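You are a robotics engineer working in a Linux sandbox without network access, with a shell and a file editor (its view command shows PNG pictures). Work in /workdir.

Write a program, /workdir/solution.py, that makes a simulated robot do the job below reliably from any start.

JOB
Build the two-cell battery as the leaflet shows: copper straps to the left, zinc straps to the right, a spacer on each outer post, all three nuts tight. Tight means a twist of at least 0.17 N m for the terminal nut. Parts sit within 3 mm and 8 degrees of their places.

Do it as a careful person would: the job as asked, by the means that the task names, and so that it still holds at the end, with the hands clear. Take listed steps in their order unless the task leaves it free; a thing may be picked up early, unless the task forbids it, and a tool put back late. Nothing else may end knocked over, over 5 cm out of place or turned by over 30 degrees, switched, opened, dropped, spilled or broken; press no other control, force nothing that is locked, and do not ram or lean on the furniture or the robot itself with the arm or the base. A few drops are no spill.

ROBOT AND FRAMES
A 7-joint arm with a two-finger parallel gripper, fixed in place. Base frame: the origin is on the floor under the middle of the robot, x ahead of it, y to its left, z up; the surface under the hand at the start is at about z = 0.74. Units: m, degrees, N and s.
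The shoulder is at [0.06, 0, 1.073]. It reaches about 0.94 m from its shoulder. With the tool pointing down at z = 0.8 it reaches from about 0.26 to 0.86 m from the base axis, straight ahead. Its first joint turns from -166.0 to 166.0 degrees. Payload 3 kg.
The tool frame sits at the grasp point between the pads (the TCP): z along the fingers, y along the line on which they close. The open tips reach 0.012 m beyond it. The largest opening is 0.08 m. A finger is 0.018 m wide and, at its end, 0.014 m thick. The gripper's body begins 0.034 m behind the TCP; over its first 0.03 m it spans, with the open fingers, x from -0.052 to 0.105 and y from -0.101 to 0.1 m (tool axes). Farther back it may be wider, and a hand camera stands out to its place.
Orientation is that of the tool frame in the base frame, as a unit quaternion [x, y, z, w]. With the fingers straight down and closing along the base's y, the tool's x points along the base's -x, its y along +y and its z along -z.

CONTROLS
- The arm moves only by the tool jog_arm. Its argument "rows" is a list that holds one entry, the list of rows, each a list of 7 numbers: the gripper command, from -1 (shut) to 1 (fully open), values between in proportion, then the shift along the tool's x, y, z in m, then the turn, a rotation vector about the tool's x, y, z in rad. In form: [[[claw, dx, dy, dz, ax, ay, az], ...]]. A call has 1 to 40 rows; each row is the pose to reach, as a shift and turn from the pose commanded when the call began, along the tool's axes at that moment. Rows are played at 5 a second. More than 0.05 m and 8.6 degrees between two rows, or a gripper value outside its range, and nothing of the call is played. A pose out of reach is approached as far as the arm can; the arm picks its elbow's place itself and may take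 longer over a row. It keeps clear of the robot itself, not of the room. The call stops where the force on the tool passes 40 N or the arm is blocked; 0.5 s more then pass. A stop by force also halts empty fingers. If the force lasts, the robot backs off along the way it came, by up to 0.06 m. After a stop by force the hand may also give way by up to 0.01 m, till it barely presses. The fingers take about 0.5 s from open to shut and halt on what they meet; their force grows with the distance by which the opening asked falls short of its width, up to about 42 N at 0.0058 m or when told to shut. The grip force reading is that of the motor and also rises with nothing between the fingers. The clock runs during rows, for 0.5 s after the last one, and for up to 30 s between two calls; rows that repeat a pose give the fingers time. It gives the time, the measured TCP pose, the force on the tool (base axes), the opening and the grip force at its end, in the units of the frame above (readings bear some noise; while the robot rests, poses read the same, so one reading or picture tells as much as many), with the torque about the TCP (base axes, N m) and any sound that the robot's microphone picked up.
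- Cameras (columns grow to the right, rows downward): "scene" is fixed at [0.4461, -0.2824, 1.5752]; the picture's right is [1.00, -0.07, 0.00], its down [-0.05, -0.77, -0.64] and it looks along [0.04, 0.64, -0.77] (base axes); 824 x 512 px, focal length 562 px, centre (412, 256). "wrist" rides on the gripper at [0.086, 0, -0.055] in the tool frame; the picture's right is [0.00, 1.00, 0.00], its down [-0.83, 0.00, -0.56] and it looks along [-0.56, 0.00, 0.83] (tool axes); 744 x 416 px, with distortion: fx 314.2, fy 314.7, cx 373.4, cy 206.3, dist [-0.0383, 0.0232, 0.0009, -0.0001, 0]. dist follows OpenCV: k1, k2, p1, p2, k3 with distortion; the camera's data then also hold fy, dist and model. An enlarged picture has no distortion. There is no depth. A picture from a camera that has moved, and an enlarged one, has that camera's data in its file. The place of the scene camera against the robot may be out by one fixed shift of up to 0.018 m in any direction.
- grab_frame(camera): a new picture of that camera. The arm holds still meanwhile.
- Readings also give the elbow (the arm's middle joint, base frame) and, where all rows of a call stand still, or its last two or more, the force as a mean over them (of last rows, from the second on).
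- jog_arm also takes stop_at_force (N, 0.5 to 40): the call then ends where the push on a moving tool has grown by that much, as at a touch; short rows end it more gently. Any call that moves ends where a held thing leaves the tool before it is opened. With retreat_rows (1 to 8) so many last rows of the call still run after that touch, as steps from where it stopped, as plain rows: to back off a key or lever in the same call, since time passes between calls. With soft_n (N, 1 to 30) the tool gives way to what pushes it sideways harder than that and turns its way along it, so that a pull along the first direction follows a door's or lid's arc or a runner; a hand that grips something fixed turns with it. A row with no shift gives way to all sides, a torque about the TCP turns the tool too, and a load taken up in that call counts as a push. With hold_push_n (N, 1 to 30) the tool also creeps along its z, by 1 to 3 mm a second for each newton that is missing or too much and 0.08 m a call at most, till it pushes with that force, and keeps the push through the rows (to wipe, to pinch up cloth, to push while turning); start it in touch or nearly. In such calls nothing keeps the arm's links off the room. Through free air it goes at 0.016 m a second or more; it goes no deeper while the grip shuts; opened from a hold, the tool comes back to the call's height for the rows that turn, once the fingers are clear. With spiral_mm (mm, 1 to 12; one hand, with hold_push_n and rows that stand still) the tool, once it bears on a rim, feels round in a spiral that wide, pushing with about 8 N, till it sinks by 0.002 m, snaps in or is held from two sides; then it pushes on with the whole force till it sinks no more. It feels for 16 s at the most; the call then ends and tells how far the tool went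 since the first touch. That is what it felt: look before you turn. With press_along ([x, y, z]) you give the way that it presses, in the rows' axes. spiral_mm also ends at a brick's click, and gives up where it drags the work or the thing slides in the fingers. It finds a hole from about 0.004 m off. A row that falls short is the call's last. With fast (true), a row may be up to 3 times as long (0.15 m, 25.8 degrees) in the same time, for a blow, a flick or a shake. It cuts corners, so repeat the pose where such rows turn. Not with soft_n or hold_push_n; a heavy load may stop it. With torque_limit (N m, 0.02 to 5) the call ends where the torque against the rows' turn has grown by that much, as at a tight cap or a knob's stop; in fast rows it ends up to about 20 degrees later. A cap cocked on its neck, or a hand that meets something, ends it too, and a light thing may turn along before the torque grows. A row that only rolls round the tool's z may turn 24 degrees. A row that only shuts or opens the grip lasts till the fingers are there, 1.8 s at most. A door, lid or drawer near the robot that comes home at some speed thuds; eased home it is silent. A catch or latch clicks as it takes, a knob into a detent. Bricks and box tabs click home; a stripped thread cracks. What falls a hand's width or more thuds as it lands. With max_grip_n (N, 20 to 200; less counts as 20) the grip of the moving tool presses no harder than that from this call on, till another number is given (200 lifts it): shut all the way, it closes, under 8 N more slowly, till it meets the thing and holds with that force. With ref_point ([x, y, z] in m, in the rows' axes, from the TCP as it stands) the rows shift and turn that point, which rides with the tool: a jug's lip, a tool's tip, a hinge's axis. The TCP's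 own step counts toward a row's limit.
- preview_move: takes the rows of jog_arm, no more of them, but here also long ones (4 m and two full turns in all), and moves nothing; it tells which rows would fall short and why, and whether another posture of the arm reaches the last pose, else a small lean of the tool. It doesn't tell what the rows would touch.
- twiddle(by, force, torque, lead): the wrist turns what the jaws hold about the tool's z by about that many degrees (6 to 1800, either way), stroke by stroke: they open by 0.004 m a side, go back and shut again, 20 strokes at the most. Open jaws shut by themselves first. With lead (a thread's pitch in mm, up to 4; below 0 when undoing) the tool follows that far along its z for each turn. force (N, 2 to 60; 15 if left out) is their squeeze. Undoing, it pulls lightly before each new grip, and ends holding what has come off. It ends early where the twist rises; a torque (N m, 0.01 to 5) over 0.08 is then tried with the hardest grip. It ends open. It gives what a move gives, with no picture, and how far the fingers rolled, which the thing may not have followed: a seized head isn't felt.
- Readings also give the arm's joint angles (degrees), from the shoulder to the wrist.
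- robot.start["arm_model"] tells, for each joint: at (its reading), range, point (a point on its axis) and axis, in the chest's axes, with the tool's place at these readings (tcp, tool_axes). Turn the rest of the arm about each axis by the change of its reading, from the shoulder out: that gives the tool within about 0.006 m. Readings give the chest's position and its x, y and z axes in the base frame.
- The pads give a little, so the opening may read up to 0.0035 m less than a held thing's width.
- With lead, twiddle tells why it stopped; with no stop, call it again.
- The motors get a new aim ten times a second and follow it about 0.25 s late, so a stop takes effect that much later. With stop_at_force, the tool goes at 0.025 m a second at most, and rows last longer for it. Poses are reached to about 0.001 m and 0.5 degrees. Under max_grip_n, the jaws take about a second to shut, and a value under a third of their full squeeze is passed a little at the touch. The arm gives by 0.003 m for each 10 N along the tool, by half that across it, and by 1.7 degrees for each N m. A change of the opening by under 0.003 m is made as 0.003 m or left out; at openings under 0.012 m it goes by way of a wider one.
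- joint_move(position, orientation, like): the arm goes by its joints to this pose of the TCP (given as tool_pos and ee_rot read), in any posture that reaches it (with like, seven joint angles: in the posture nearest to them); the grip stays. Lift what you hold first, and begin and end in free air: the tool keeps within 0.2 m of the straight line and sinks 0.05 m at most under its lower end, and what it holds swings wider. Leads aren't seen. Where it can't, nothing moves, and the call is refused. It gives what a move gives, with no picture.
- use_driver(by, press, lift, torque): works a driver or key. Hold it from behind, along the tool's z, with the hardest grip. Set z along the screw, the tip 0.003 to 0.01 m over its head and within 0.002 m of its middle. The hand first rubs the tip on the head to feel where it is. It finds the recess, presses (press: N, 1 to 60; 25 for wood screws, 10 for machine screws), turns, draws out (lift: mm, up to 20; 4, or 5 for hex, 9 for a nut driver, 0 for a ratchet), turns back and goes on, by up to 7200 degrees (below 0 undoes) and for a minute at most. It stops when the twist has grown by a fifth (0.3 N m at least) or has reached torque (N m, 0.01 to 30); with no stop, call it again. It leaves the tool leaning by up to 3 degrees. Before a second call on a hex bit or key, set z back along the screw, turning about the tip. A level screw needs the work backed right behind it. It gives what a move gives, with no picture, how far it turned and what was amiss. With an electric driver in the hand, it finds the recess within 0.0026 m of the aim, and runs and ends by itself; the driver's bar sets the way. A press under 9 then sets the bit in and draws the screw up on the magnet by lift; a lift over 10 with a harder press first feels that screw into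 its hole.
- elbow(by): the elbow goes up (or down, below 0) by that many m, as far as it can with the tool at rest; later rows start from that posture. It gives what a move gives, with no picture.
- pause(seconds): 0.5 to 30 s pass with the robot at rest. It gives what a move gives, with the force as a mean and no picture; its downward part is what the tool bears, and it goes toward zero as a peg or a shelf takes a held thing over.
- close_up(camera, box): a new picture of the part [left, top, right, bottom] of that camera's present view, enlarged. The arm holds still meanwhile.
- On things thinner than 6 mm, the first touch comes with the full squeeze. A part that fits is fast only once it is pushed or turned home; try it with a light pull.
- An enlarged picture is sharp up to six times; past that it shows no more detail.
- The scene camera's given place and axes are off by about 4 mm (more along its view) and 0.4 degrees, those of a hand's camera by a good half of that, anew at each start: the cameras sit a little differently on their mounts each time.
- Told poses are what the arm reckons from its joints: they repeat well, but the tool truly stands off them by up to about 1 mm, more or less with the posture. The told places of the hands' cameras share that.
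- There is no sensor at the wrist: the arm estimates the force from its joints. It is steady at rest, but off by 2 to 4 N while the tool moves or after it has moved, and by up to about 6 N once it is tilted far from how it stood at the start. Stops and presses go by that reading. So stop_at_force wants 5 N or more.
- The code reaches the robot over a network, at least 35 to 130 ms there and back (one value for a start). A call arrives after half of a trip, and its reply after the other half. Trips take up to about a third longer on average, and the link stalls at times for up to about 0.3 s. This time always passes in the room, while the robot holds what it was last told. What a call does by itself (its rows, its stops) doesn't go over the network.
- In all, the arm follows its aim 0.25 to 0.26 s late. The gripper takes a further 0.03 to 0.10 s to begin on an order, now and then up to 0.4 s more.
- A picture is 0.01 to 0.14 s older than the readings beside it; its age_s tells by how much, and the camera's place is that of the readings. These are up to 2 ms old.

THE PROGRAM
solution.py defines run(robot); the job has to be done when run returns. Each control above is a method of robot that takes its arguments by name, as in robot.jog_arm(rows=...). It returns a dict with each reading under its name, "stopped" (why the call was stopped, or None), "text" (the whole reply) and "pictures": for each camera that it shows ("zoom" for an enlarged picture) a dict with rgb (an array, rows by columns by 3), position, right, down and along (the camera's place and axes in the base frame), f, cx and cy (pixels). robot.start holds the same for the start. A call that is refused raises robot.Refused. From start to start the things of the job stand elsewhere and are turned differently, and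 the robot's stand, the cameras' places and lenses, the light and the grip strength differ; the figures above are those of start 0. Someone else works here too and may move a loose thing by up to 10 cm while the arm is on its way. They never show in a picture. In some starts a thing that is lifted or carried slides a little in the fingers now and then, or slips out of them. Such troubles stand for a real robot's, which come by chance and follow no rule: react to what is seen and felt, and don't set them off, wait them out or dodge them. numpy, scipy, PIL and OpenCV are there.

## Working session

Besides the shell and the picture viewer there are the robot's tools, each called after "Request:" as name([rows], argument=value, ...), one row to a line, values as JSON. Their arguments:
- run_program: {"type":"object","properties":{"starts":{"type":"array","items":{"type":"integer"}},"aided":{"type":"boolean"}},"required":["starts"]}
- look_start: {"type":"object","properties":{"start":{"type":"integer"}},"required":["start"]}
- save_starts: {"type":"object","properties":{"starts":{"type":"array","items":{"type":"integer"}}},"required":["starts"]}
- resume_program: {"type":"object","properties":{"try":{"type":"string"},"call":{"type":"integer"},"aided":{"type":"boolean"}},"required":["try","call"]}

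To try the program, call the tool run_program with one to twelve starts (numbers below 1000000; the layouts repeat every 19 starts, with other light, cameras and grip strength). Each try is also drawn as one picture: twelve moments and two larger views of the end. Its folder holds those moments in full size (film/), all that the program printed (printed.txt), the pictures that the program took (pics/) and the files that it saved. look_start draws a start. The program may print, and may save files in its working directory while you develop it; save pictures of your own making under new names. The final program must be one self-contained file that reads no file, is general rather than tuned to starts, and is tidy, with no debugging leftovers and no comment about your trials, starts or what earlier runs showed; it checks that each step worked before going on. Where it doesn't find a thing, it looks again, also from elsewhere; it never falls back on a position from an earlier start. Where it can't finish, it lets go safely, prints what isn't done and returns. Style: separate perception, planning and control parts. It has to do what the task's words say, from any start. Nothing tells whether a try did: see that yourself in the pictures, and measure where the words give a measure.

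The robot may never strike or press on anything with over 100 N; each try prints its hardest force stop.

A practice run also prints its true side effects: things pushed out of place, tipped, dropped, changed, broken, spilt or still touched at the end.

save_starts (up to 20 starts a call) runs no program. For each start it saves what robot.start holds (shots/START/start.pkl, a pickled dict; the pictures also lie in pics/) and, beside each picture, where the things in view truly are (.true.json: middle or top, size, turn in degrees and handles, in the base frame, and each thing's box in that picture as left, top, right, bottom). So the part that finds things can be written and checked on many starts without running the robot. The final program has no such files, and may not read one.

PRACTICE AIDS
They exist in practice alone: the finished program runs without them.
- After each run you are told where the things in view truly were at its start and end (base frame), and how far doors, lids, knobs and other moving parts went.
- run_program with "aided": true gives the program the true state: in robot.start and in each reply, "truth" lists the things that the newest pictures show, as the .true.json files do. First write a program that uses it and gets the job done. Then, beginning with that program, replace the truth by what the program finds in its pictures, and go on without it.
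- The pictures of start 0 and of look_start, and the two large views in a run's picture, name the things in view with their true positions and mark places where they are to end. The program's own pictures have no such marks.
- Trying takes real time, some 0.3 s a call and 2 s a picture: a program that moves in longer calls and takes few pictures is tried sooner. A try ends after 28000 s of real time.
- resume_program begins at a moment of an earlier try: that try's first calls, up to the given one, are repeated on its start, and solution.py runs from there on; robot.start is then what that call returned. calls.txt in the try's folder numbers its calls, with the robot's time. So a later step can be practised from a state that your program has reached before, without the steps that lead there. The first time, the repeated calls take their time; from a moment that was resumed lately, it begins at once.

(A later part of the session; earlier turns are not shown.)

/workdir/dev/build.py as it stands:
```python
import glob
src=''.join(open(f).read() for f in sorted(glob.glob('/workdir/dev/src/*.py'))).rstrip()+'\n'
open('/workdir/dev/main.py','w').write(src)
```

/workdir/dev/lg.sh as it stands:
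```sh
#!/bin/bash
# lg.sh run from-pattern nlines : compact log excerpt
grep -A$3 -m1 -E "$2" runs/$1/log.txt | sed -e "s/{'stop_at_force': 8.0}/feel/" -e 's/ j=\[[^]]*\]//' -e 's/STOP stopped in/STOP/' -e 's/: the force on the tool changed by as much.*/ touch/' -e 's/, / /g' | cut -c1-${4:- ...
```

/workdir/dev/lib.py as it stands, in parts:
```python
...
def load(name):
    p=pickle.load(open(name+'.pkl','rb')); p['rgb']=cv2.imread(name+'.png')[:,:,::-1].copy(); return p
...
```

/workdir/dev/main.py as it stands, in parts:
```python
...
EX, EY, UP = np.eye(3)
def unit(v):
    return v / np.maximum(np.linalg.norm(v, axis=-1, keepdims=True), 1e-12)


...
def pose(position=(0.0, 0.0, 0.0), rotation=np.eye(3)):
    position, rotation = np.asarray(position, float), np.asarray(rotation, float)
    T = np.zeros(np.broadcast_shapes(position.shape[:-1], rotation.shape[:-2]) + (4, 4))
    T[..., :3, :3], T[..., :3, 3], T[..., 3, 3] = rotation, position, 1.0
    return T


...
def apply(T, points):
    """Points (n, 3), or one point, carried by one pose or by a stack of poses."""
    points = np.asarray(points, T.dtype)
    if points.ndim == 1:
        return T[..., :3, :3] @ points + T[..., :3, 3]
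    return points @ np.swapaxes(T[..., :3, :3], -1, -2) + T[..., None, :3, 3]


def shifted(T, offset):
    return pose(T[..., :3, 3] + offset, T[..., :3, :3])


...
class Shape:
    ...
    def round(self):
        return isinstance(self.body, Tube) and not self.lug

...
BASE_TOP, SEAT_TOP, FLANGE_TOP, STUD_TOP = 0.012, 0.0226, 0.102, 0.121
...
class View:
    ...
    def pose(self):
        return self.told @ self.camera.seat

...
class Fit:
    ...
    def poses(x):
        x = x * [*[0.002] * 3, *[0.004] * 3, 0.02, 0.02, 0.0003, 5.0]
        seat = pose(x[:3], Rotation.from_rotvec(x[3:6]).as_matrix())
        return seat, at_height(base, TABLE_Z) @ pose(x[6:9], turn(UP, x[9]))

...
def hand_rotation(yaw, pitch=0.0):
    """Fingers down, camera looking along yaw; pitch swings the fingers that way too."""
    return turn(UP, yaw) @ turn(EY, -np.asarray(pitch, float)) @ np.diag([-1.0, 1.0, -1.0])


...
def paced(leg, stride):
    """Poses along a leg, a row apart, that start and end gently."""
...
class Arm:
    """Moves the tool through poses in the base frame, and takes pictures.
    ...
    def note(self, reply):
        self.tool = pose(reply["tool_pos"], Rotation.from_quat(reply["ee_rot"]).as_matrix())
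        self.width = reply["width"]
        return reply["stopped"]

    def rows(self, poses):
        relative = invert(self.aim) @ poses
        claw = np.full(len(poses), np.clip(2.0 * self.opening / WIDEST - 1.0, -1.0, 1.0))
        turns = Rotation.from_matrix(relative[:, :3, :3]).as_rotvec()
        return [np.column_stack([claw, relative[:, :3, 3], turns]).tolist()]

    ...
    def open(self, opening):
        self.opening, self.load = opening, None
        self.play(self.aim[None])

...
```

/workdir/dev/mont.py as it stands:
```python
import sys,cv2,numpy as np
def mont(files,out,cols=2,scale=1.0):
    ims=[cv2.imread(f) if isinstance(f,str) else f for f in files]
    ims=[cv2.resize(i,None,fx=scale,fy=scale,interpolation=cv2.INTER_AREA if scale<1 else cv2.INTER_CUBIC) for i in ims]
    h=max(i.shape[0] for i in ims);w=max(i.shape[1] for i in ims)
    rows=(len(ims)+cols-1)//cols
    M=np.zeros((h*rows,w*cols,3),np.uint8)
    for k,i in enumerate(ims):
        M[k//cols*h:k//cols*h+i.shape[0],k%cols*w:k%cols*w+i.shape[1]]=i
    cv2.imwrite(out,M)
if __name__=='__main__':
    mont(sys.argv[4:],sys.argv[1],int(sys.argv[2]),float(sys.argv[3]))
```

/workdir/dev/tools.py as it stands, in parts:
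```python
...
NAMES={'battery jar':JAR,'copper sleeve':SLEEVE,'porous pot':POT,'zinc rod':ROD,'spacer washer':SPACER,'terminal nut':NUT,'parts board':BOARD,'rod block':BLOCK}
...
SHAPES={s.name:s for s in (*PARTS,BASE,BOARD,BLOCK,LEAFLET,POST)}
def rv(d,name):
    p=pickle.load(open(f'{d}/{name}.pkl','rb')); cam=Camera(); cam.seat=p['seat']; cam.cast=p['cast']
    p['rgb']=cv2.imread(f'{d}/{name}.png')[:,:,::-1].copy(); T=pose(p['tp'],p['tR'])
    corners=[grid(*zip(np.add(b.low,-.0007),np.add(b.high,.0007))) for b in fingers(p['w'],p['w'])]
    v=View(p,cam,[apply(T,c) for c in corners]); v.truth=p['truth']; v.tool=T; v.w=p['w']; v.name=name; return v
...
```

View /tmp/m.png

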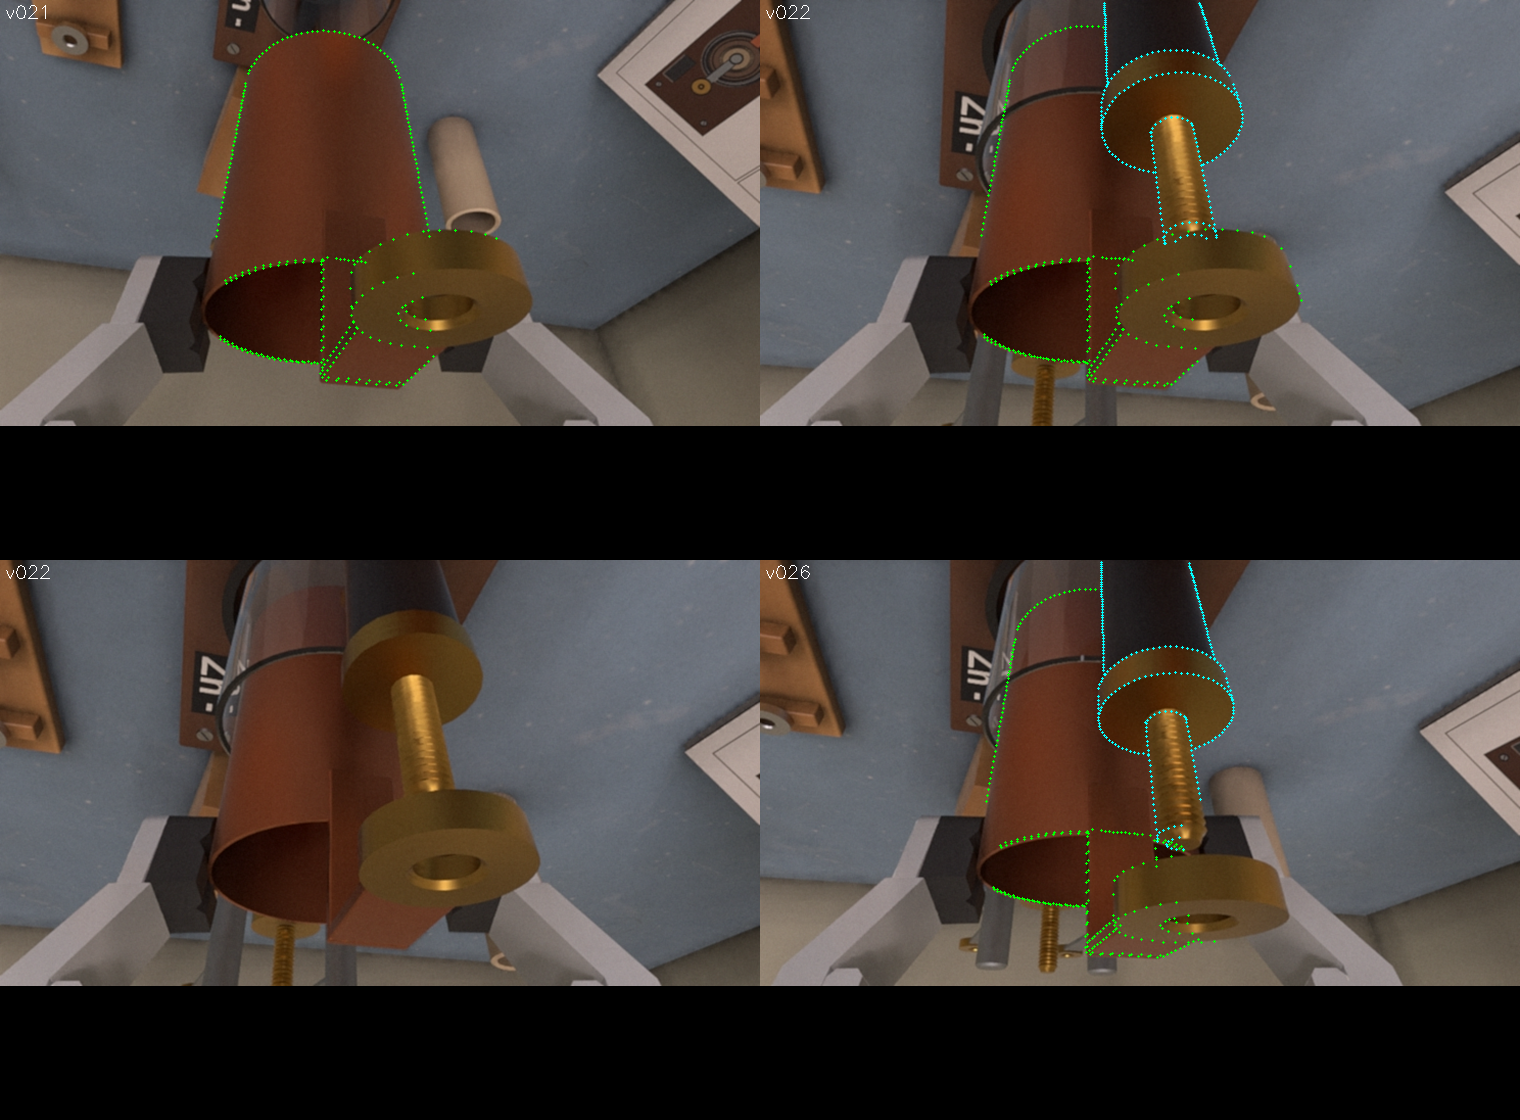

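```bash
cd /workdir; dev/lg.sh 011_start23 "== left spacer" 200 | grep -v -E "^  locate (rod block|parts board|porous|zinc|nut)|look v" | head -75
```

```text
== left spacer direct cost 1.9 depth 0.0055 off 0.0000 tilt 0/0 roll 19/40 r 0.58 at [0.576 0.255 0.757]  [real 541 cpu 52 s 332 MB]
#148 jog n=23  t=350 p=[0.5756 0.2551 0.8239] F=[0.0 0.6 -0.5] w=0.0799  
  locate spacer q0.80 s0.99 moved [-0.9 -0.4 -0.1] rot [ 0.  0. -0.] lean 0.0 TRUTH d=[-0.3 -0.1 0.6] tilt 0
#150 jog n=3  t=351 p=[0.5743 0.2544 0.8234] F=[1.0 1.4 -1.0] w=0.0451  
#151 jog n=15 feel t=354 p=[0.5742 0.2546 0.7687] F=[0.0 2.6 -1.6] w=0.0311  
#152 jog n=1 {'max_grip_n': 22.0} t=356 p=[0.5742 0.2546 0.7687] F=[-0.1 2.4 -1.7] w=0.0189  
#153 jog n=22  t=361 p=[0.4932 0.5224 0.8904] F=[-0.4 0.8 -2.0] w=0.0189  
  locate_held spacer q0.84 s0.74 moved [-0.5 0.7 -1.3] rot [ 0.4  0.7 -0.2] lean 0.9 TRUTH d=[-0.3 -0.9 0.6] tilt 1
#155 jog n=1  t=362 p=[0.4943 0.5216 0.8912] F=[-0.9 -0.1 -1.5] w=0.0189  
#156 jog n=6 feel t=363 p=[0.4939 0.5211 0.8779] F=[-0.7 1.5 -0.9] w=0.0189  
  locate_held spacer q0.85 s0.73 moved [-0.2 0.2 -0.3] rot [0.2 0.1 0.2] lean 0.3 TRUTH d=[-0.5 -0.0 0.7] tilt 0
  fit_shape post q0.81 s0.34 moved [-0.3 1.3 -1.2] rot [ 0.  0. -0.] lean 0.1 
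#158 jog n=1  t=364 p=[0.4938 0.5226 0.8768] F=[0.5 0.9 -1.4] w=0.0189  
#159 jog n=7 feel t=366 p=[0.4936 0.5224 0.8706] F=[1.5 1.8 -1.3] w=0.0192 STOP row 6 touch
#160 jog n=6  t=368 p=[0.4939 0.5224 0.8919] F=[0.2 1.8 -0.8] w=0.0192  
  locate_held spacer q0.47 s0.59 moved [-0.7 -9.6 9.2] rot [-24.1  25.5  -3.8] lean 35.2 TRUTH d=[-1.2 -9.3 8.0] tilt 41
!! left spacer: the part is not where it was gripped
#162 jog n=19  t=373 p=[0.6392 0.0835 0.8943] F=[0.3 1.5 -0.4] w=0.0192  
  locate_held spacer q0.51 s0.51 moved [-6.6 -5.5 8.2] rot [-24.   26.3  -2.4] lean 35.8 TRUTH d=[-7.1 -5.1 7.4] tilt 41
#164 jog n=9  t=375 p=[0.6461 0.0895 0.8882] F=[-0.9 1.2 0.0] w=0.0192  
#165 jog n=32 feel t=382 p=[0.6462 0.0884 0.7567] F=[-1.4 2.2 0.8] w=0.0192 STOP row 31 touch
#166 jog n=17  t=386 p=[0.6463 0.0887 0.8877] F=[-1.0 1.9 -1.8] w=0.0192  
  locate_held spacer q0.59 s0.58 moved [-5.4 -5.2 -0.1] rot [-0.9  1.9 -1.2] lean 2.0 TRUTH d=[-14.4 -12.5 0.5] tilt 5
#168 jog n=4  t=388 p=[0.6512 0.0943 0.8887] F=[-1.1 1.8 -0.9] w=0.0192  
#169 jog n=32 feel t=394 p=[0.652 0.0937 0.757] F=[-0.3 2.3 -0.5] w=0.0192 STOP row 31 touch
#170 jog n=17  t=398 p=[0.6512 0.0949 0.8888] F=[-1.1 0.6 -1.4] w=0.0192  
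  locate_held spacer q0.57 s0.59 moved [-0.4 -0.2 -0.0] rot [-0.   0.1 -0.2] lean 0.1 TRUTH d=[-13.5 -12.6 0.1] tilt 3
#172 jog n=1  t=399 p=[0.6512 0.095 0.8887] F=[-2.0 0.0 -1.5] w=0.0192  
#173 jog n=32 feel t=406 p=[0.6501 0.0944 0.7572] F=[-2.6 0.3 -0.6] w=0.0192 STOP row 31 touch
#174 jog n=17  t=410 p=[0.6513 0.0951 0.8886] F=[-1.8 0.7 -2.2] w=0.0192  
#175 jog n=21  t=415 p=[0.6387 0.1006 0.9698] F=[0.1 0.9 -0.4] w=0.0799  {'heard': 'thud'}
#176 jog n=16  t=419 p=[0.6471 0.0817 0.9699] F=[1.9 2.0 -2.3] w=0.0799  
  locate spacer q0.00 s0.00 moved [0.0 0.0 0.0] rot [0. 0. 0.] lean 0.0 TRUTH d=[-0.1 0.2 1.0] tilt 0
  search spacer  q0.91 s1.0 [0.655 0.099 0.74 ] l0 TRUTH d=[-0.3 0.8 -0.0] tilt 0 | q0.91 s1.0 [0.655 0.099 0.74 ] l0 TRUTH d=[-0.3 0.8 -0.0] tilt 0 | q0.91 s1.0 [0.655 0
== left spacer direct cost 1.9 depth 0.0055 off 0.0000 tilt 0/0 roll 14/40 r 0.56 at [0.54  0.29  0.757]  [real 677 cpu 56 s 332 MB]
#178 jog n=17  t=425 p=[0.5408 0.2905 0.8229] F=[0.6 -0.4 -1.7] w=0.0799  
  locate spacer q0.83 s0.99 moved [-0.7 -0.7 0.2] rot [ 0. -0. -0.] lean 0.0 TRUTH d=[-0.8 -0.5 1.2] tilt 0
#180 jog n=3  t=427 p=[0.5404 0.2896 0.8231] F=[1.4 0.5 0.2] w=0.0451  
#181 jog n=15 feel t=430 p=[0.5403 0.2897 0.7679] F=[-0.3 -0.5 -1.1] w=0.0311  
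#182 jog n=1 {'max_grip_n': 22.0} t=432 p=[0.5403 0.2897 0.7678] F=[-0.3 -0.3 -1.2] w=0.0189  
#183 jog n=21  t=436 p=[0.4947 0.522 0.8909] F=[0.0 0.7 -1.8] w=0.0189  
  locate_held spacer q0.81 s0.73 moved [-0.3 -0.6 -0.4] rot [-1.9 -1.6  0.6] lean 2.6 TRUTH d=[-0.6 -0.6 1.0] tilt 3
#185 jog n=4  t=438 p=[0.4959 0.523 0.8906] F=[-0.8 -0.3 -0.4] w=0.0189  
#186 jog n=6 feel t=440 p=[0.4956 0.523 0.877] F=[0.0 0.7 -1.3] w=0.0189  
  locate_held spacer q0.83 s0.72 moved [-0.2 0.1 0.3] rot [-0.2 -0.3 -0.3] lean 0.4 TRUTH d=[-0.3 -0.5 1.4] tilt 1
  fit_shape post q0.80 s0.35 moved [-0.2 1.3 -0.5] rot [ 0.  0. -0.] lean 0.1 
#188 jog n=1  t=441 p=[0.4955 0.5243 0.8759] F=[-0.6 0.3 -2.3] w=0.0189  
#189 jog n=7 feel t=442 p=[0.4955 0.5245 0.8717] F=[-0.4 0.1 -2.9] w=0.0189 STOP row 5 touch
#190 jog n=5  t=444 p=[0.4958 0.5237 0.8903] F=[-0.3 0.3 -1.8] w=0.0189  
  locate_held spacer q0.77 s0.67 moved [0.2 -0.5 0.6] rot [-6.9  9.  -8.6] lean 11.1 TRUTH d=[-0.0 -1.3 0.3] tilt 11
#192 jog n=6  t=446 p=[0.494 0.5219 0.8901] F=[-1.1 0.9 -0.8] w=0.0189  
#193 jog n=6 feel t=448 p=[0.4934 0.5215 0.876] F=[-1.4 0.6 -1.8] w=0.0189  
  locate_held spacer q0.73 s0.68 moved [-0.1 0.5 0.2] rot [ 0.3 -0.  -0.5] lean 0.1 TRUTH d=[-0.3 -0.6 1.2] tilt 0
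  fit_shape post q0.80 s0.35 moved [-0.2 0.1 -0.0] rot [ 0. -0. -0.] lean 0.1 
#195 jog n=1  t=448 p=[0.4934 0.5218 0.8763] F=[-2.1 0.3 -1.5] w=0.0189  
#196 jog n=7 feel t=450 p=[0.4937 0.5214 0.8703] F=[-1.4 0.7 0.3] w=0.0189 STOP row 5 touch
#197 jog n=5  t=452 p=[0.4936 0.521 0.8894] F=[-0.8 0.4 -1.3] w=0.0189  
  locate_held spacer q0.69 s0.67 moved [0.3 0.0 -0.0] rot [-0.8  0.6 -0.2] lean 1.1 TRUTH d=[0.3 -0.1 0.5] tilt 1
#199 jog n=1  t=452 p=[0.4937 0.5225 0.8892] F=[-0.4 0.1 0.9] w=0.0189  
#200 jog n=6 feel t=454 p=[0.4939 0.5221 0.8755] F=[0.7 0.2 -1.9] w=0.0189  
  locate_held spacer q0.75 s0.67 moved [-0.4 -0.1 0.1] rot [ 0.1  0.  -0. ] lean 0.1 TRUTH d=[0.1 -1.0 0.7] tilt 0
  fit_shape post q0.79 s0.36 moved [-0.1 -0.1 0.1] rot [ 0. -0.  0.] lean 0.1 
#202 jog n=1  t=455 p=[0.4939 0.5221 0.8758] F=[0.7 0.1 -1.9] w=0.0189  
#203 jog n=7 feel t=457 p=[0.494 0.5217 0.871] F=[-0.7 0.1 -1.0] w=0.0189 STOP row 5 touch
#204 jog n=5  t=458 p=[0.4936 0.5221 0.8893] F=[0.5 0.8 -0.4] w=0.0189  
!! left spacer: the part does not go down
#205 jog n=13  t=462 p=[0.2162 0.5099 0.8888] F=[-0.8 1.3 -2.7] w=0.0189  
  locate_held spacer q0.67 s0.66 moved [-0.1 -0.8 -0.4] rot [-0.9  0.4  0.5] lean 1.2 TRUTH d=[-0.8 -0.7 0.6] tilt 1
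#207 jog n=1  t=463 p=[0.218 0.509 0.8908] F=[-0.7 1.6 -2.5] w=0.0189  
#208 jog n=32 feel t=470 p=[0.2189 0.5093 0.7544] F=[-1.8 2.7 -1.0] w=0.0189 STOP row 32 touch
#209 jog n=17  t=474 p=[0.2194 0.5094 0.8905] F=[-0.3 0.4 -0.5] w=0.0189  
  locate_held spacer q0.67 s0.66 moved [0.0 0.0 0.3] rot [ 0.2 -0.  -0.4] lean 0.5 TRUTH d=[-0.5 -1.1 0.7] tilt 1
#211 jog n=1  t=475 p=[0.218 0.5092 0.8893] F=[-0.5 1.4 0.1] w=0.0189  
#212 jog n=32 feel t=482 p=[0.2173 0.5084 0.7543] F=[-1.5 1.2 0.2] w=0.0189 STOP row 32 touch
#213 jog n=17  t=486 p=[0.2189 0.5095 0.8897] F=[-1.1 0.7 -2.6] w=0.0189  
```

```bash
cd /workdir; grep -n "look v" runs/011_start23/log.txt | awk '{print $1,$3}' | tr '\n' ' ' | grep -o "#\(157\|187\|194\|201\) v[0-9]*"; cat > /tmp/a8.py <<'E'
import sys; sys.path.insert(0,'/workdir/dev')
from tools import *
for d in sys.argv[1:]:
  d='/workdir/runs/'+d
  F=pickle.load(open(d+'/fits.pkl','rb'))
  for i,(k,s,vs,g,T,q,se,o) in enumerate(F):
    if s=='post':
        h=F[i-1]; sh=SHAPES[h[1]]; v=rv(d,vs[0])
        hole=apply(h[4],[sh.lug.x,0,sh.lug.low] if sh.lug else [0,0,0.]); top=apply(T,STUD_TOP*UP)
        ray=unit((top-v.eye)*[1,1,0])
        t=min([t for t in v.truth if NAMES.get(t['name']) is sh],key=lambda t:np.linalg.norm(np.array(t['centre'])-hole))
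        print(vs[0],h[1],'hole',hole,'top',top,'guess',apply(g,STUD_TOP*UP),'ray',ray[:2].round(2),'truth',t['centre'],t['foot_top_z'])
E
python /tmp/a8.py 011_start23 011_start19
```

```text
#157 v042
#187 v050
#194 v052
#201 v054
v018 copper sleeve hole [0.4938 0.5221 0.866 ] top [0.4937 0.5218 0.8606] guess [0.4934 0.5218 0.8609] ray [0.97 0.24] truth [0.517, 0.499, 0.824] [0.779, 0.869]
v022 copper sleeve hole [0.563  0.4517 0.8659] top [0.5641 0.451  0.8613] guess [0.5641 0.451  0.861 ] ray [ 0.96 -0.29] truth [0.588, 0.428, 0.824] [0.779, 0.869]
v024 copper sleeve hole [0.5637 0.4512 0.8666] top [0.5641 0.4511 0.8612] guess [0.5641 0.451  0.8613] ray [ 0.95 -0.3 ] truth [0.589, 0.428, 0.825] [0.78, 0.87]
v026 copper sleeve hole [0.5619 0.4528 0.8669] top [0.5641 0.4512 0.8615] guess [0.5641 0.4511 0.8612] ray [ 0.95 -0.32] truth [0.587, 0.429, 0.825] [0.78, 0.87]
v032 copper sleeve hole [0.5639 0.4512 0.8661] top [0.5642 0.451  0.8612] guess [0.5641 0.451  0.861 ] ray [ 0.97 -0.25] truth [0.587, 0.428, 0.825] [0.78, 0.87]
v042 spacer hole [0.4935 0.522  0.8657] top [0.4931 0.5231 0.8596] guess [0.4934 0.5218 0.8609] ray [0.02 1.  ] truth [0.494, 0.522, 0.867] [0.865, 0.869]
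v050 spacer hole [0.4947 0.5225 0.8664] top [0.4932 0.523  0.8603] guess [0.4934 0.5218 0.8609] ray [-0.02  1.  ] truth [0.495, 0.523, 0.867] [0.865, 0.87]
v052 spacer hole [0.4927 0.5224 0.8662] top [0.493  0.5232 0.8603] guess [0.4932 0.523  0.8603] ray [-0.13  0.99] truth [0.493, 0.523, 0.867] [0.865, 0.869]
v054 spacer hole [0.4931 0.523  0.8657] top [0.493  0.5231 0.8604] guess [0.493  0.5232 0.8603] ray [-0.15  0.99] truth [0.493, 0.524, 0.867] [0.865, 0.869]
v064 spacer hole [0.4928 0.5224 0.8658] top [0.4932 0.5231 0.8598] guess [0.4934 0.5218 0.8609] ray [0.03 1.  ] truth [0.493, 0.523, 0.867] [0.865, 0.869]
v066 spacer hole [0.4935 0.5215 0.8669] top [0.4934 0.523  0.861 ] guess [0.4932 0.5231 0.8598] ray [0.01 1.  ] truth [0.494, 0.54, 0.867] [0.864, 0.871]
v075 spacer hole [0.493  0.5221 0.8661] top [0.4933 0.5231 0.86  ] guess [0.4934 0.5218 0.8609] ray [0.02 1.  ] truth [0.493, 0.523, 0.867] [0.865, 0.869]
v077 spacer hole [0.4929 0.5235 0.8661] top [0.4932 0.5232 0.8599] guess [0.4933 0.5231 0.86  ] ray [0. 1.] truth [0.493, 0.524, 0.868] [0.866, 0.87]
v079 spacer hole [0.4917 0.5228 0.8659] top [0.4932 0.5231 0.8604] guess [0.4932 0.5232 0.8599] ray [-0.03  1.  ] truth [0.492, 0.524, 0.867] [0.865, 0.869]
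v086 spacer hole [0.4936 0.5215 0.8664] top [0.4932 0.523  0.8599] guess [0.4934 0.5218 0.8609] ray [0.01 1.  ] truth [0.494, 0.522, 0.868] [0.866, 0.87]
v088 spacer hole [0.4928 0.5229 0.8666] top [0.4933 0.5232 0.8605] guess [0.4932 0.523  0.8599] ray [0.01 1.  ] truth [0.493, 0.523, 0.868] [0.866, 0.87]
v090 spacer hole [0.4932 0.5243 0.8659] top [0.4933 0.5227 0.8606] guess [0.4933 0.5232 0.8605] ray [0. 1.] truth [0.493, 0.525, 0.867] [0.865, 0.87]
v096 spacer hole [0.4939 0.5212 0.8662] top [0.4934 0.5229 0.8601] guess [0.4934 0.5218 0.8609] ray [0.01 1.  ] truth [0.494, 0.522, 0.868] [0.866, 0.87]
v098 spacer hole [0.4929 0.523  0.8663] top [0.4932 0.5231 0.86  ] guess [0.4934 0.5229 0.8601] ray [0.01 1.  ] truth [0.493, 0.524, 0.868] [0.866, 0.87]
v100 spacer hole [0.4928 0.5241 0.8666] top [0.4933 0.5234 0.8604] guess [0.4932 0.5231 0.86  ] ray [0.04 1.  ] truth [0.493, 0.524, 0.868] [0.866, 0.87]
v106 spacer hole [0.4938 0.5222 0.8654] top [0.4932 0.5228 0.8601] guess [0.4934 0.5218 0.8609] ray [0.01 1.  ] truth [0.494, 0.523, 0.867] [0.865, 0.869]
v108 spacer hole [0.4933 0.5224 0.8662] top [0.4933 0.5229 0.8604] guess [0.4932 0.5228 0.8601] ray [0.01 1.  ] truth [0.494, 0.524, 0.868] [0.866, 0.87]
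v110 spacer hole [0.4934 0.5185 0.8668] top [0.4934 0.5226 0.8609] guess [0.4933 0.5229 0.8604] ray [0.02 1.  ] truth [0.493, 0.529, 0.869] [0.866, 0.871]
v018 copper sleeve hole [0.4928 0.3794 0.8653] top [0.4927 0.3797 0.8606] guess [0.4926 0.3795 0.8607] ray [ 0.99 -0.14] truth [0.517, 0.357, 0.824] [0.779, 0.869]
v022 copper sleeve hole [0.5636 0.309  0.8644] top [0.5635 0.309  0.8608] guess [0.5634 0.3089 0.861 ] ray [-0.23 -0.97] truth [0.587, 0.286, 0.823] [0.778, 0.868]
v032 spacer hole [0.4925 0.3789 0.866 ] top [0.4931 0.3805 0.86  ] guess [0.4926 0.3795 0.8607] ray [-0.01  1.  ] truth [0.493, 0.38, 0.868] [0.865, 0.87]
v036 spacer hole [0.6338 0.2387 0.8655] top [0.6344 0.239  0.8604] guess [0.6343 0.2383 0.8613] ray [0.49 0.87] truth [0.635, 0.24, 0.867] [0.865, 0.869]
v040 zinc rod hole [0.5635 0.3095 0.8654] top [0.564  0.3089 0.861 ] guess [0.5634 0.3089 0.861 ] ray [-0.75  0.66] truth [0.547, 0.327, 0.832] [0.779, 0.884]
v044 zinc rod hole [0.6342 0.2388 0.8663] top [0.6348 0.2379 0.8618] guess [0.6343 0.2383 0.8613] ray [-0.76  0.65] truth [0.618, 0.257, 0.832] [0.779, 0.885]
v048 nut hole [0.4929 0.3803 0.8645] top [0.4926 0.3799 0.8606] guess [0.4926 0.3795 0.8607] ray [-0.78  0.62] truth [0.493, 0.381, 0.871] [0.864, 0.878]
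```

```bash
cd /workdir; grep -m2 -o "STOP.*" runs/011_start23/log.txt | cut -c1-600; cp solution.py dev/solution_dev.py; cat > solution.py <<'E'
import sys; sys.path.insert(0,'/workdir/dev')
import numpy as np, main as M
from main import *
def run(robot):
    f=open('log.txt','w'); arm=Arm(robot); aim=[arm.tool]
    def go(poses,tag,**o):
        arm.aim=aim[0]; r=robot.jog_arm(rows=arm.rows(poses),**o); arm.note(r); aim[0]=poses[-1]
        e=arm.tool[:3,3]-aim[0][:3,3]; rot=np.degrees(Rotation.from_matrix(arm.tool[:3,:3]@aim[0][:3,:3].T).as_rotvec())
        print(tag,(1000*e).round(1),rot.round(2),r['stopped'] or '',file=f)
    def to(T,tag,stride=.03,**o): go(paced(np.array([aim[0],T]),stride),tag,**o)
    H=pose((.5,.35,.95),hand_rotation(60))
    for k in range(2): go(aim[0][None],'still0')
    to(H,'there')
    for k in range(3): go(H[None],'still')
    for k in range(4):
        to(shifted(H,.01*UP),'up'); to(H,'down')
    for k in range(1,6): to(shifted(H,-.005*k*UP),'down5',.001,stop_at_force=8)
    H=aim[0]
    for k in range(1,6): go(shifted(H,.0005*k*EX)[None],'side')
    H=aim[0]
    for k in range(1,5): go(np.array([H]*5),'still5')
    for k in range(4):
        to(shifted(H,.02*UP),'up',.005); to(H,'downslow',.001)
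    for k in range(4):
        go(np.concatenate([paced(np.array([H,shifted(H,.02*UP)]),.005),paced(np.array([shifted(H,.02*UP),H]),.005),[H]*4]),'updown+still')
E
true
```

```text
STOP stopped in row 5: the force on the tool changed by as much as was asked; the commanded pose now lies on the row's line, as far along as the tool got {'stopped in row 5': "the force on the tool changed by as much as was asked; the commanded pose now lies on the row's line, as far along as the tool got"}
STOP stopped in row 6: the force on the tool changed by as much as was asked; the commanded pose now lies on the row's line, as far along as the tool got {'stopped in row 6': "the force on the tool changed by as much as was asked; the commanded pose now lies on the row's line, as far along as the tool got"}
```

Request:
run_program(starts=[0])

```text
start 0: the program ran to its end; ended at 89 s after 40 calls; force stops 0; side effects: none; picture: runs/012_start0/film.png
truly, at the start (base frame, m): battery jar middle [0.373, 0.368, 0.769], turned 110.0 degrees; copper sleeve middle [0.436, 0.468, 0.785], turned -138.0 degrees; porous pot middle [0.671, 0.38, 0.781], turned -132.0 degrees; zinc rod middle [0.751, 0.125, 0.797], turned -58.0 degrees; spacer washer middle [0.511, 0.155, 0.758], turned -46.0 degrees; battery jar middle [0.354, 0.496, 0.769], turned -52.0 degrees; copper sleeve middle [0.387, 0.617, 0.785], turned 36.0 degrees; porous pot middle [0.56, 0.009, 0.781], turned 111.0 degrees; zinc rod middle [0.795, 0.153, 0.797], turned -58.0 degrees; spacer washer middle [0.545, 0.119, 0.758], turned -46.0 degrees; terminal nut middle [0.451, 0.307, 0.747], turned 159.0 degrees; terminal nut middle [0.329, 0.309, 0.747], turned 9.0 degrees; terminal nut middle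 [0.503, 0.24, 0.747], turned 42.0 degrees; parts board middle [0.476, 0.191, 0.748], turned -46.0 degrees
truly, at the end (base frame, m): battery jar middle [0.373, 0.368, 0.769], turned 110.0 degrees; copper sleeve middle [0.436, 0.468, 0.785], turned -138.0 degrees; porous pot middle [0.671, 0.38, 0.781], turned -132.0 degrees; zinc rod middle [0.751, 0.125, 0.797], turned -58.0 degrees; spacer washer middle [0.511, 0.155, 0.758], turned -46.0 degrees; battery jar middle [0.354, 0.496, 0.769], turned -52.0 degrees; copper sleeve middle [0.387, 0.617, 0.785], turned 36.0 degrees; porous pot middle [0.56, 0.009, 0.781], turned 111.0 degrees; zinc rod middle [0.795, 0.153, 0.797], turned -58.0 degrees; spacer washer middle [0.545, 0.119, 0.758], turned -46.0 degrees; terminal nut middle [0.451, 0.307, 0.747], turned 159.0 degrees; terminal nut middle [0.329, 0.309, 0.747], turned 9.0 degrees; terminal nut middle [0.503, 0.24, 0.747], turned 42.0 degrees; parts board middle [0.476, 0.191, 0.748], turned -46.0 degrees; leaflet middle [0.721, 0.584, 0.873], turned -59.0 degrees; rod block middle [0.772, 0.139, 0.76], turned -58.0 degrees
```

```bash
cd /workdir; cat runs/012_start0/log.txt; cp dev/solution_dev.py solution.py
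```

```text
still0 [ 0.2 -0.2  0.1] [0. 0. 0.] 
still0 [ 0.2 -0.2  0. ] [0. 0. 0.] 
there [ 0.2 -0.2  0.4] [-0.31  0.08  0.26] 
still [ 0.1 -0.3  0.3] [-0.26 -0.02  0.1 ] 
still [ 0.1 -0.3  0.4] [-0.26 -0.02  0.  ] 
still [ 0.1 -0.3  0.4] [-0.26 -0.02  0.  ] 
up [ 0.  -0.2  0.6] [-0.26 -0.02  0.  ] 
down [ 0.   0.1 -0.2] [-0.31  0.08  0.  ] 
up [ 0.2 -0.2  0. ] [-0.26 -0.02  0.  ] 
down [ 0.2  0.  -0.4] [-0.31  0.08  0.  ] 
up [0.1 0.  0.2] [-0.26 -0.02  0.  ] 
down [ 0.3 -0.2 -0.1] [-0.31  0.08  0.  ] 
up [ 0.3 -0.1  0.4] [-0.26 -0.02  0.  ] 
down [ 0.2 -0.2 -0.1] [-0.26 -0.02  0.  ] 
down5 [ 0.3 -0.2 -0.7] [-0.26 -0.02  0.  ] 
down5 [ 0.6  0.  -0.2] [-0.26 -0.02  0.  ] 
down5 [ 0.3 -0.2  0.1] [-0.26 -0.02  0.  ] 
down5 [0.5 0.  0.3] [-0.26 -0.02  0.  ] 
down5 [ 0.7 -0.1 -0.3] [-0.26 -0.02  0.  ] 
side [ 0.2 -0.1 -0.1] [-0.26 -0.02  0.  ] 
side [ 0.5  0.2 -0.2] [-0.26 -0.02  0.  ] 
side [0.  0.2 0. ] [-0.26 -0.02  0.  ] 
side [ 0.6  0.  -0.1] [-0.26 -0.02  0.1 ] 
side [ 0.   0.  -0.1] [-0.16  0.04  0.  ] 
still5 [0. 0. 0.] [-0.16  0.04  0.  ] 
still5 [0. 0. 0.] [-0.16  0.04  0.  ] 
still5 [0. 0. 0.] [-0.16  0.04  0.  ] 
still5 [0. 0. 0.] [-0.16  0.04  0.  ] 
up [ 0.1 -0.5  0. ] [-0.16  0.04  0.  ] 
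downslow [ 0.2 -0.4  0. ] [-0.16  0.04  0.  ] 
up [ 0.2 -0.5 -0.1] [-0.16  0.04  0.  ] 
downslow [ 0.4 -0.5 -0.1] [-0.16  0.04  0.  ] 
up [ 0.4 -0.2  0.2] [-0.16  0.04  0.  ] 
downslow [ 0.1 -0.2  0. ] [-0.26 -0.02  0.1 ] 
up [ 0.3 -0.1  0. ] [-0.26 -0.02  0.1 ] 
downslow [ 0.   0.1 -0.4] [-0.31  0.08  0.  ] 
updown+still [ 0.  -0.3 -0.2] [-0.26 -0.02  0.  ] 
updown+still [ 0.2 -0.3  0. ] [-0.26 -0.02  0.  ] 
updown+still [ 0.1 -0.5  0.1] [-0.26 -0.02  0.  ] 
updown+still [ 0.  -0.5  0.1] [-0.26 -0.02  0.  ] 
```

```bash
cd /workdir; ls; ls dev dev/src runs; wc -l dev/src/*.py; df -h /workdir | tail -1
```

```text
dev
pics
runs
shots
solution.py
start0
dev:
__pycache__
build.py
geo.py
harness.py
lg.sh
lib.py
main.py
mont.py
show.py
solution_dev.py
src
tools.py

dev/src:
10_geometry.py
20_shapes.py
25_scene.py
30_vision.py
35_search.py
40_planning.py
45_grasps.py
50_arm.py
60_lookout.py
70_job.py

runs:
002_start0
004_start0
005_start9
006_start0
007_start0
008_start0
009_start1
009_start12
009_start14
009_start5
009_start7
009_start9
010_start19
010_start21
010_start22
010_start23
010_start24
010_start25
010_start27
010_start29
011_start19
011_start23
012_start0
   90 dev/src/10_geometry.py
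  268 dev/src/20_shapes.py
   69 dev/src/25_scene.py
  241 dev/src/30_vision.py
  240 dev/src/35_search.py
  134 dev/src/40_planning.py
  217 dev/src/45_grasps.py
  127 dev/src/50_arm.py
  155 dev/src/60_lookout.py
  181 dev/src/70_job.py
 1722 total
/dev/vda        252G  2.0G   80G   3% /
```

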